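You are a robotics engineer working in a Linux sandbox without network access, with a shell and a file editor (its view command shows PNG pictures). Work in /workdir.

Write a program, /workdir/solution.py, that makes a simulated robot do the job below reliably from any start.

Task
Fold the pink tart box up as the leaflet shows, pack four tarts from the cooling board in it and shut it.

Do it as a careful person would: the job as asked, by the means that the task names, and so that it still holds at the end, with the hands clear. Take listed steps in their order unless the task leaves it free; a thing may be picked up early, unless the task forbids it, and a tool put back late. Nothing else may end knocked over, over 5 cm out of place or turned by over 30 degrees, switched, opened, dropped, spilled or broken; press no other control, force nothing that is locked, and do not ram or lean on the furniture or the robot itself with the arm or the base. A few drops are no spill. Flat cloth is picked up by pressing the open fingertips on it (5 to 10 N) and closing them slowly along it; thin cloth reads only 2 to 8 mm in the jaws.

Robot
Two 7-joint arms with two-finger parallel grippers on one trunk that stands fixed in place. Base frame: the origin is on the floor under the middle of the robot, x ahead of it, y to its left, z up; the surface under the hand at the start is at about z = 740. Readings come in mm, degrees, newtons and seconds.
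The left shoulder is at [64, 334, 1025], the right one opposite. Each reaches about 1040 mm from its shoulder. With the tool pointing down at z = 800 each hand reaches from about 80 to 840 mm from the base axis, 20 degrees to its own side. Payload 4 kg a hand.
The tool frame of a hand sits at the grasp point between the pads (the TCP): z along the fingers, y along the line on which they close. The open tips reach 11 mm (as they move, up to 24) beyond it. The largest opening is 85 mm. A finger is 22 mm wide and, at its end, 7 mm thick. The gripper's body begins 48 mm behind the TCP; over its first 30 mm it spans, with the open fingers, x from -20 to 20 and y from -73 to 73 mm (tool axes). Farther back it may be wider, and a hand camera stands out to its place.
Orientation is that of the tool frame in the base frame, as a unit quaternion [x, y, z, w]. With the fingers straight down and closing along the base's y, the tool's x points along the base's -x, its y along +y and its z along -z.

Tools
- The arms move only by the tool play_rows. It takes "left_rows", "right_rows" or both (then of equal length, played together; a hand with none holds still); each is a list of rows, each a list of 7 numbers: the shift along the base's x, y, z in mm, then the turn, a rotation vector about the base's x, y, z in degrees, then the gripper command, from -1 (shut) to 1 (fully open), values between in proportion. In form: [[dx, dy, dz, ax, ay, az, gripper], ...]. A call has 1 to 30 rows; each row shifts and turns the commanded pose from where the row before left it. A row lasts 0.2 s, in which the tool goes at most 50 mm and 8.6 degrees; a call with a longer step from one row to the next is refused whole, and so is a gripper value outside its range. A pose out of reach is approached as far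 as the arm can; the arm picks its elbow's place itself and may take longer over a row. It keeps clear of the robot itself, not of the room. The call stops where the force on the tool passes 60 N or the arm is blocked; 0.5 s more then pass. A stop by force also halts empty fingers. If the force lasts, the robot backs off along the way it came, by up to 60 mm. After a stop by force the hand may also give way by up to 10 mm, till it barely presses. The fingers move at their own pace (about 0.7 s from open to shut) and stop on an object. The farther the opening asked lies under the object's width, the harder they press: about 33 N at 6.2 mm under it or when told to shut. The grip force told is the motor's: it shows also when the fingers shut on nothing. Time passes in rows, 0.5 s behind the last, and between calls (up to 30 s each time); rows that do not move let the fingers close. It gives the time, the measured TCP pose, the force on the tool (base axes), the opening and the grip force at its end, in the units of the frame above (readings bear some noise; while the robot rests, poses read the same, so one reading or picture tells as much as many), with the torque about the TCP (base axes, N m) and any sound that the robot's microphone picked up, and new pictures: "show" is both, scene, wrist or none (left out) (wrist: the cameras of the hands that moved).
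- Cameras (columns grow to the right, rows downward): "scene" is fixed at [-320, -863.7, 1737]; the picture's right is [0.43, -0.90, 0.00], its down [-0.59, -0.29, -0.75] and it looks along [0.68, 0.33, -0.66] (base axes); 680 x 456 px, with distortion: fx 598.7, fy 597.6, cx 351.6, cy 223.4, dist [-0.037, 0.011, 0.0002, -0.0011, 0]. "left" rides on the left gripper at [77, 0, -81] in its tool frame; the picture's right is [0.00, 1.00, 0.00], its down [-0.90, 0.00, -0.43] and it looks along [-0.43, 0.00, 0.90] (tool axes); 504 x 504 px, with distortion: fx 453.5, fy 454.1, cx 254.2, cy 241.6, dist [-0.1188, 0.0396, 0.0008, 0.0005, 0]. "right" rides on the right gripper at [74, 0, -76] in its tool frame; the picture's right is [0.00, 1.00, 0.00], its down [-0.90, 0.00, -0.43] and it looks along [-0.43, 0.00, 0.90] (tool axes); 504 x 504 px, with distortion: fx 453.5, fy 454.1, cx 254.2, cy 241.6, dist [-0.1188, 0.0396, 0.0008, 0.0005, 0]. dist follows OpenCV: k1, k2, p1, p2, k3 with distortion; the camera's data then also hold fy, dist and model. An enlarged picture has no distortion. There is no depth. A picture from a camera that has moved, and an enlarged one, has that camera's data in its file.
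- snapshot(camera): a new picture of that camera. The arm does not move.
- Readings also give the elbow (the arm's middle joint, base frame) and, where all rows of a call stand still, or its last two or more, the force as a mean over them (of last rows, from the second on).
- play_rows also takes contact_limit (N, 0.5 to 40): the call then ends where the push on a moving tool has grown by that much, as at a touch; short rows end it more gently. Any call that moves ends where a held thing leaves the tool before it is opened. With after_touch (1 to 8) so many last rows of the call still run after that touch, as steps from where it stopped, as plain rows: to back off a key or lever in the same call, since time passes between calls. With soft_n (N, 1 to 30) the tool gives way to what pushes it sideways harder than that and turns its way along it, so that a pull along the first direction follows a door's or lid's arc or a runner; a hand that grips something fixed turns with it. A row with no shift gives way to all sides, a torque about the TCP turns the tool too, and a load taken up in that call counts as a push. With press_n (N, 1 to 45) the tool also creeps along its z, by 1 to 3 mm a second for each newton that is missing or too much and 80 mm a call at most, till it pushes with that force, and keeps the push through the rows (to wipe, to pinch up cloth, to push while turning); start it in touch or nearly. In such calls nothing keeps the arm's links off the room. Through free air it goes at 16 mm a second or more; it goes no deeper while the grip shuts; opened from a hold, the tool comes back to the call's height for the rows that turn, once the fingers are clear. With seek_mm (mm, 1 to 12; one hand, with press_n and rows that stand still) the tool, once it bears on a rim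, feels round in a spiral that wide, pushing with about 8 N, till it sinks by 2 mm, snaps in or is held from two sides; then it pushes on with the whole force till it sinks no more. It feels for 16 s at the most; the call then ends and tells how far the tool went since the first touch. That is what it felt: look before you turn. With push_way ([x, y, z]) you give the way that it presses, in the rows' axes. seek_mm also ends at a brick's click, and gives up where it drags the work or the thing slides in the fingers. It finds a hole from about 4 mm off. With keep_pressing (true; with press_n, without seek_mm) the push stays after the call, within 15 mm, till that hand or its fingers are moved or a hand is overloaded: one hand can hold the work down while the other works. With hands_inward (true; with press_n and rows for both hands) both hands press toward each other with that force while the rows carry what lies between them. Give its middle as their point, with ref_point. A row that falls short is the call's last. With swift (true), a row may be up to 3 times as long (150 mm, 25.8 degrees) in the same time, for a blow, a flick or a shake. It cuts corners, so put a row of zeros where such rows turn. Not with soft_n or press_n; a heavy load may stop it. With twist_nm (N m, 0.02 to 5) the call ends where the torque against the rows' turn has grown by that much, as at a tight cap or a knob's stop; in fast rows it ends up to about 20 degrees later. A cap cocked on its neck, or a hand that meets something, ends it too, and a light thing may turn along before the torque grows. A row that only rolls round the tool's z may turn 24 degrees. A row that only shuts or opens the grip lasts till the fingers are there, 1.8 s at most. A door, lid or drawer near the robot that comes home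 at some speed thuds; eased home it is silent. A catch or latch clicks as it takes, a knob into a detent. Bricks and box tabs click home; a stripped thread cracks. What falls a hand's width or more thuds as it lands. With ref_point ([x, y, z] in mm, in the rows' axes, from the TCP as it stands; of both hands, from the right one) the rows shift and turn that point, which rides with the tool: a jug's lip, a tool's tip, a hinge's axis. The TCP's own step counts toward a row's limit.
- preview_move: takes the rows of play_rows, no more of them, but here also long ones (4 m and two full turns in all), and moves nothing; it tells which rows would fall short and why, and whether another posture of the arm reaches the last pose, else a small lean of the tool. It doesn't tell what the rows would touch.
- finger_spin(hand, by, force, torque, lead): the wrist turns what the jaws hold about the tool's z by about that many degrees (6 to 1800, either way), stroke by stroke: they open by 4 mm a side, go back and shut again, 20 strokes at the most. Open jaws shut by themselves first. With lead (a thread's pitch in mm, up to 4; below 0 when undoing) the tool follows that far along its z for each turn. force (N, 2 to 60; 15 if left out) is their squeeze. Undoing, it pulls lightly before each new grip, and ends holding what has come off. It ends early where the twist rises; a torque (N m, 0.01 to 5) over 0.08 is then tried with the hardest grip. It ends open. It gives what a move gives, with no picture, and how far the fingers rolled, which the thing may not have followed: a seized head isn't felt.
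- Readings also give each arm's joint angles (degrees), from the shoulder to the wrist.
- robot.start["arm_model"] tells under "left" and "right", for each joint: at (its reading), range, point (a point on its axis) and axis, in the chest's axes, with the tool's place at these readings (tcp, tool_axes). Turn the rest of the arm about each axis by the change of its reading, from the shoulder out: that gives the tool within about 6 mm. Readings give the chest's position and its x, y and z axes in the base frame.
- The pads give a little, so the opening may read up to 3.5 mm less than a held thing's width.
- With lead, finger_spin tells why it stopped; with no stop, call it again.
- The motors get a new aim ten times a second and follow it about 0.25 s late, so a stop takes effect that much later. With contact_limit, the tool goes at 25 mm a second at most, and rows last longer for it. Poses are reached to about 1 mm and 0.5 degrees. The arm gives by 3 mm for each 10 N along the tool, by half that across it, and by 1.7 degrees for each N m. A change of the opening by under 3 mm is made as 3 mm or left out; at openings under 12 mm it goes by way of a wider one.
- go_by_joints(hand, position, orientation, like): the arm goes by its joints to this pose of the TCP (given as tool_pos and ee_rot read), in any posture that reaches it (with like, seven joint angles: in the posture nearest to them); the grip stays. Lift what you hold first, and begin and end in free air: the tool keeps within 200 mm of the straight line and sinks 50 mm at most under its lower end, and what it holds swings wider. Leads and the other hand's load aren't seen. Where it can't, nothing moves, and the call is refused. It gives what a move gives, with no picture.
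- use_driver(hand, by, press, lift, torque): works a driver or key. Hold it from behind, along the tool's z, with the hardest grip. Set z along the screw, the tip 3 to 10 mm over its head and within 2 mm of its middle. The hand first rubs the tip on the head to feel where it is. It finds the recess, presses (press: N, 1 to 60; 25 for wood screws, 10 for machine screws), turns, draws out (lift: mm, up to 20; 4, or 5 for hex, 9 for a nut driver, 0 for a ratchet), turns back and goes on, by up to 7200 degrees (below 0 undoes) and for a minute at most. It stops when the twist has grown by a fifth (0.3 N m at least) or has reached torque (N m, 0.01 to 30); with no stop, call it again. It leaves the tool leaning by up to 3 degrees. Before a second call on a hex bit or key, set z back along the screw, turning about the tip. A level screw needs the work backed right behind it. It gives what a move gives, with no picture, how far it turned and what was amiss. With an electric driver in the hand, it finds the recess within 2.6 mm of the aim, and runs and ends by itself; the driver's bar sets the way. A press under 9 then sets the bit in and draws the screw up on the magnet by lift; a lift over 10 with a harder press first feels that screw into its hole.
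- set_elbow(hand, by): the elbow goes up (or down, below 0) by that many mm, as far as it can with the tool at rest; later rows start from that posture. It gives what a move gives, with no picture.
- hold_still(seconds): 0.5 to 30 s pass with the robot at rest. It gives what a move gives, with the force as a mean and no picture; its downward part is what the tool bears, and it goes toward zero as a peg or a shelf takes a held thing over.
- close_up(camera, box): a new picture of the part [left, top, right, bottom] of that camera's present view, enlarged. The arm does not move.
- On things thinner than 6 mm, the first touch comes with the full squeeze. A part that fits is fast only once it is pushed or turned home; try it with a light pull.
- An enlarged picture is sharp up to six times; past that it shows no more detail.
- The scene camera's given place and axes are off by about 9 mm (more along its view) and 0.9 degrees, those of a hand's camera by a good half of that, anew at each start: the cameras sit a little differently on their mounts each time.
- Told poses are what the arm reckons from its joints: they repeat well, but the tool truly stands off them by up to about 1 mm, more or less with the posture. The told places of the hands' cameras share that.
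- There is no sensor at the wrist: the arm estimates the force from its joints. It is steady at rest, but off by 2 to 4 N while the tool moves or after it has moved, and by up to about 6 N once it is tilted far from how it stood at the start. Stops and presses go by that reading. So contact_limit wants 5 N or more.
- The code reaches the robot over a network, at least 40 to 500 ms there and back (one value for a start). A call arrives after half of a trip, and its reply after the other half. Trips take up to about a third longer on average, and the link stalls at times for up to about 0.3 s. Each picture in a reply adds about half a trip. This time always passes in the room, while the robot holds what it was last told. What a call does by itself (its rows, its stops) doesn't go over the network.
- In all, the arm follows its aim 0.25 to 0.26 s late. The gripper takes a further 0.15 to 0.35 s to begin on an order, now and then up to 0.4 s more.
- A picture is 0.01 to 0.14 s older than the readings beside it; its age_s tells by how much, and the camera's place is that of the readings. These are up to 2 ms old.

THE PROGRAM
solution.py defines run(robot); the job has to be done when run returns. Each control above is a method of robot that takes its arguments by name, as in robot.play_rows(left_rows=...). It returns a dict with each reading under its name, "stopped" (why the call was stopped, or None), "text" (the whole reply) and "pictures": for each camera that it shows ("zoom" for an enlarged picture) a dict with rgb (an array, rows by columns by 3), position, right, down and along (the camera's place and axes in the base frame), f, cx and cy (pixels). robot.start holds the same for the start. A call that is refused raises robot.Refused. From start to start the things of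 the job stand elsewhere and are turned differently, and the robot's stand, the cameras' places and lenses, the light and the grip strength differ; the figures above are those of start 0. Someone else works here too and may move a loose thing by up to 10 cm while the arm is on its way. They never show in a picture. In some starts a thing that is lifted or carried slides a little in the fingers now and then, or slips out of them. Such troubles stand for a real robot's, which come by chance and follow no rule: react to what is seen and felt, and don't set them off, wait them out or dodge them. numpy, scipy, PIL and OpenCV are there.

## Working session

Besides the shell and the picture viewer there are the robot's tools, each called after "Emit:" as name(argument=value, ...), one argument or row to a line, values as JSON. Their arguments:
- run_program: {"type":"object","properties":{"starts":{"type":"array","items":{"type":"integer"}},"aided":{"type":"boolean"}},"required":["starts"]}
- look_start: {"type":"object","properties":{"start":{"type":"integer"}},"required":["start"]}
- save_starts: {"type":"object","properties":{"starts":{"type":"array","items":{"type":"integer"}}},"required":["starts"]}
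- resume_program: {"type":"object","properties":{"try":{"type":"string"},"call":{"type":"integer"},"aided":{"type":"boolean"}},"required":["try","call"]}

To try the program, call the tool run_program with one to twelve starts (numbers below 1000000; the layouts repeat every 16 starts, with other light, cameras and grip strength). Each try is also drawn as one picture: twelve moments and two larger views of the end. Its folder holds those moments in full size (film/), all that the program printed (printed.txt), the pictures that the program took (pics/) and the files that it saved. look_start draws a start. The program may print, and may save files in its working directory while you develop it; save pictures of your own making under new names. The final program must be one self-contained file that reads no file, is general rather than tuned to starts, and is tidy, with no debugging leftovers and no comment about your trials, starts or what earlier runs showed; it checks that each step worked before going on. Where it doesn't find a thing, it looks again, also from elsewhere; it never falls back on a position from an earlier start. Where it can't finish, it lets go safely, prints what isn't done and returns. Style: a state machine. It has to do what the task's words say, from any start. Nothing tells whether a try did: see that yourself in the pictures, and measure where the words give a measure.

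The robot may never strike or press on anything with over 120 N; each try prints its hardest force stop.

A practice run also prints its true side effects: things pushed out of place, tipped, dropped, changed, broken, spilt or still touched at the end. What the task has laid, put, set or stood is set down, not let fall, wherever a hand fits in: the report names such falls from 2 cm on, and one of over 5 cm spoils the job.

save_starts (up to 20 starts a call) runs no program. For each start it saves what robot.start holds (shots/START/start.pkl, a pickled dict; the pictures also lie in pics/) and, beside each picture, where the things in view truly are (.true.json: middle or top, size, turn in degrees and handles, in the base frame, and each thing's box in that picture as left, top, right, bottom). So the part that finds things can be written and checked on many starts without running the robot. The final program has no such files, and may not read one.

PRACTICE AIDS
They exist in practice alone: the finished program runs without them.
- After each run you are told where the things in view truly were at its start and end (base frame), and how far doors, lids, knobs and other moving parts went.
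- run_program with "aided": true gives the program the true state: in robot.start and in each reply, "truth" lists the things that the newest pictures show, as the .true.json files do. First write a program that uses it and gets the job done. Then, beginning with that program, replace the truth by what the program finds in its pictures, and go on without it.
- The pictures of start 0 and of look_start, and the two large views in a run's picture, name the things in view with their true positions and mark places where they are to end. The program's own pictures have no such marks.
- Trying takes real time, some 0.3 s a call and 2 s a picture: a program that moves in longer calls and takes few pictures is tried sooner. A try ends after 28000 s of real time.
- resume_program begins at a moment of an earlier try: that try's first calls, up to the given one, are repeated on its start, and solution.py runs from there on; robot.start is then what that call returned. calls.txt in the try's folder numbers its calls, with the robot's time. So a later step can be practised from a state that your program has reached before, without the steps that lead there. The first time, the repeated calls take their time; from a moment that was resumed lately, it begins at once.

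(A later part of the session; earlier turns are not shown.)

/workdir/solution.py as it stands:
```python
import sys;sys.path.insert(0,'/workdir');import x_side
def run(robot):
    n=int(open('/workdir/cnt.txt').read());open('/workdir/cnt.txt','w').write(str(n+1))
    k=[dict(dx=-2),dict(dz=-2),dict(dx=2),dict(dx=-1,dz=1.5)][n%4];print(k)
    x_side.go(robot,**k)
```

Emit:
resume_program(
  try="102_start245",
  call=74,
  aided=true,
)

```text
start 245: the program ran to its end; ended at 150 s after 7 calls; force stops 0; side effects: tart box is still touched; picture: runs/110_start245/film.png
truly, at the start (base frame, mm): pink tart box middle [600.0, -334.0, 741.0], turned 124.0 degrees; tart middle [875.0, -315.0, 759.0], turned 29.0 degrees; pink tart box inside top [599.0, -335.0, 743.0], turned 124.0 degrees; tart middle [834.0, -242.0, 759.0], turned 66.0 degrees; tart middle [794.0, -170.0, 759.0], turned 103.0 degrees; tart middle [753.0, -98.0, 759.0], turned 140.0 degrees; pink tart box left lid wing middle [480.0, -522.0, 741.0], turned to 0.0 degrees (shut 90.0, open 0.0); pink tart box left back ear middle [570.0, -473.0, 741.0], turned to 0.0 degrees (shut 90.0, open 0.0); pink tart box lid middle [433.0, -447.0, 741.0], turned to 0.0 degrees (shut 90.0, open 0.0); pink tart box back wall middle [514.0, -392.0, 741.0], turned to -0.0 degrees (shut 90.0, open 0.0); pink tart box lid flap middle [356.0, -499.0, 741.0], turned to 0.0 degrees (shut 90.0, open 0.0); tart box leaflet middle [741.0, -587.0, 873.0], turned -142.0 degrees; crate end middle [322.0, -696.0, 810.0], turned -135.0 degrees; pink tart box right lid wing middle [381.0, -375.0, 741.0], turned to 0.0 degrees (shut 90.0, open 0.0); pink tart box left side middle [655.0, -416.0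, 741.0], turned to 0.0 degrees (shut 90.0, open 0.0); pink tart box right back ear middle [460.0, -311.0, 741.0], turned to 0.0 degrees (shut 90.0, open 0.0)
truly, at the end (base frame, mm): pink tart box middle [523.0, -242.0, 741.0], turned 135.0 degrees; tart middle [875.0, -315.0, 759.0], turned 29.0 degrees; pink tart box inside top [522.0, -243.0, 743.0], turned 135.0 degrees; tart middle [834.0, -242.0, 759.0], turned 66.0 degrees; tart middle [794.0, -170.0, 759.0], turned 103.0 degrees; tart middle [753.0, -98.0, 759.0], turned 140.0 degrees; pink tart box back wall middle [450.0, -316.0, 741.0], turned to 0.2 degrees (shut 90.0, open 0.0); pink tart box left side middle [593.0, -311.0, 742.0], turned to 0.2 degrees (shut 90.0, open 0.0); pink tart box right side middle [468.0, -189.0, 763.0], turned to 90.9 degrees (shut 90.0, open 0.0); pink tart box left back ear middle [520.0, -384.0, 742.0], turned to 0.1 degrees (shut 90.0, open 0.0); pink tart box right front ear middle [530.0, -107.0, 763.0], turned to -30.6 degrees (shut 90.0, open 0.0); pink tart box front wall middle [595.0, -169.0, 741.0], turned to 0.0 degrees (shut 90.0, open 0.0); pink tart box right back ear middle [390.0, -250.0, 763.0], turned to -30.6 degrees (shut 90.0, open 0.0); pink tart box wall top middle [613.0, -151.0, 742.0], turned to 0.0 degrees (shut 90.0, open 0.0); pink tart box left front ear middle [666.0, -236.0, 742.0], turned to 0.0 degrees (shut 90.0, open 0.0); pink tart box inner wall middle [630.0, -133.0, 742.0], turned to 0.0 degrees (shut 90.0, open 0.0)
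truly, parts that move: pink tart box left lid wing turns from 90 (shut) to 0 (open) degrees: 0 at the start, 0 to 0 on the way, 0 at the end; pink tart box left back ear turns from 90 (shut) to 0 (open) degrees: 0 at the start, 0 to 0.1 on the way, 0.1 at the end; pink tart box lid turns from 90 (shut) to 0 (open) degrees: 0 at the start, 0 to 0 on the way, 0 at the end; pink tart box back wall turns from 90 (shut) to 0 (open) degrees: -0 at the start, -0 to 0.2 on the way, 0.2 at the end; pink tart box lid flap turns from 90 (shut) to 0 (open) degrees: 0 at the start, 0 to 0 on the way, 0 at the end; pink tart box right lid wing turns from 90 (shut) to 0 (open) degrees: 0 at the start, 0 to 0 on the way, 0 at the end; pink tart box left side turns from 90 (shut) to 0 (open) degrees: 0 at the start, 0 to 0.2 on the way, 0.2 at the end; pink tart box right back ear turns from 90 (shut) to 0 (open) degrees: 0 at the start, -57.6 to 0 on the way, -30.6 at the end
{'dx': -1, 'dz': 1.5}
origin [ 522.69 -240.9   738.93] 739.0425541811925
22 L [13. -0. 10.] R [ 2.  3. 34.] Rpos [-15.6  21.4  26.6] box [1.1 1.3] RS143 RBE-16 RFE-16
3 L [14.  0. 11.] R [ 1.  3. 34.] Rpos [-16.5  21.5  26.7] box [-0.3  1.3] RS149 RBE-35 RFE-35
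3 L [9. 1. 8.] R [ 0.  3. 34.] Rpos [-16.7  21.5  26.7] box [-0.3  1.3] RS153 RBE-54 RFE-54
3 L [8. 1. 7.] R [ 1.  3. 34.] Rpos [-16.7  21.4  26.7] box [-1.   0.6] RS154 RBE-57 RFE-57
3 L [7. 0. 6.] R [ 1.  3. 34.] Rpos [-16.7  21.4  26.7] box [-1.   0.6] RS154 RBE-58 RFE-58
5 L [-0.  1.  3.] R [ 1.  3. 34.] Rpos [-16.9  21.2  26.7] box [-1.   0.6] RS91 RBE-31 RFE-31
```

```bash
cd /workdir && cp good_102.py solution.py && cmp solution.py runs/102_start250/solution.py && python - <<'E'
import glob,cv2,numpy as np
fs=sorted(glob.glob('runs/102_start250/pics/*.png'),key=lambda f:int(f.split('/')[-1].split('_')[0]))
fs=fs[-56:-4]
t=[]
for f in fs:
    im=cv2.resize(cv2.imread(f),(190,190),interpolation=cv2.INTER_AREA);cv2.putText(im,f.split('/')[-1][:-4],(3,14),0,.45,(0,255,255),1);t.append(im)
while len(t)%10: t.append(t[0]*0)
cv2.imwrite('slip_250.png',np.vstack([np.hstack(t[i:i+10]) for i in range(0,len(t),10)]))
E
```

```text
(no output)
```

View /workdir/slip_250.png

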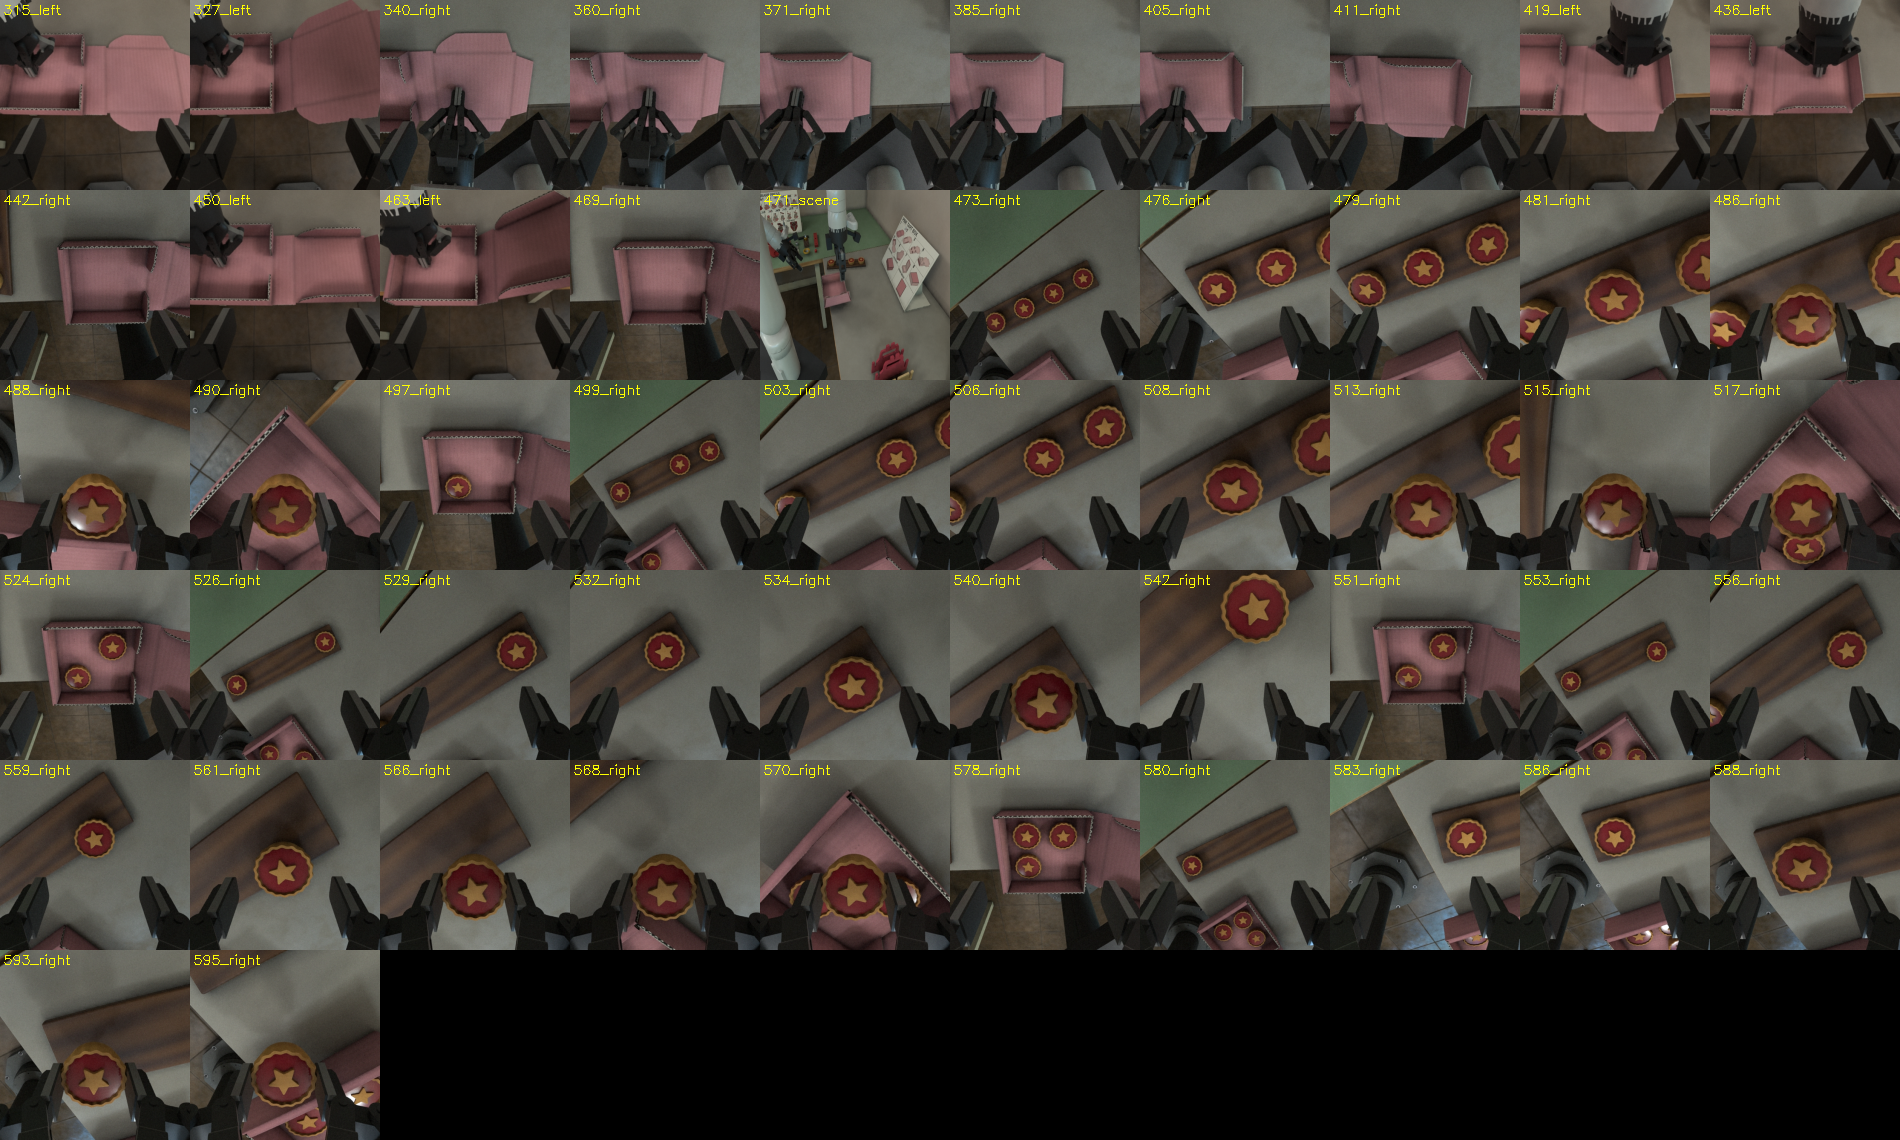

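```bash
cd /workdir && cmp solution.py runs/102_start255/solution.py && python -m py_compile solution.py && grep -nE "^(import|from) " solution.py; grep -nE "open\(|pickle|truth|workdir|TODO|debug" solution.py | head
```

```text
11:import itertools
12:import re
13:from collections import Counter, namedtuple
14:from contextlib import contextmanager
16:import cv2
17:import numpy as np
18:from scipy.spatial.transform import Rotation
```

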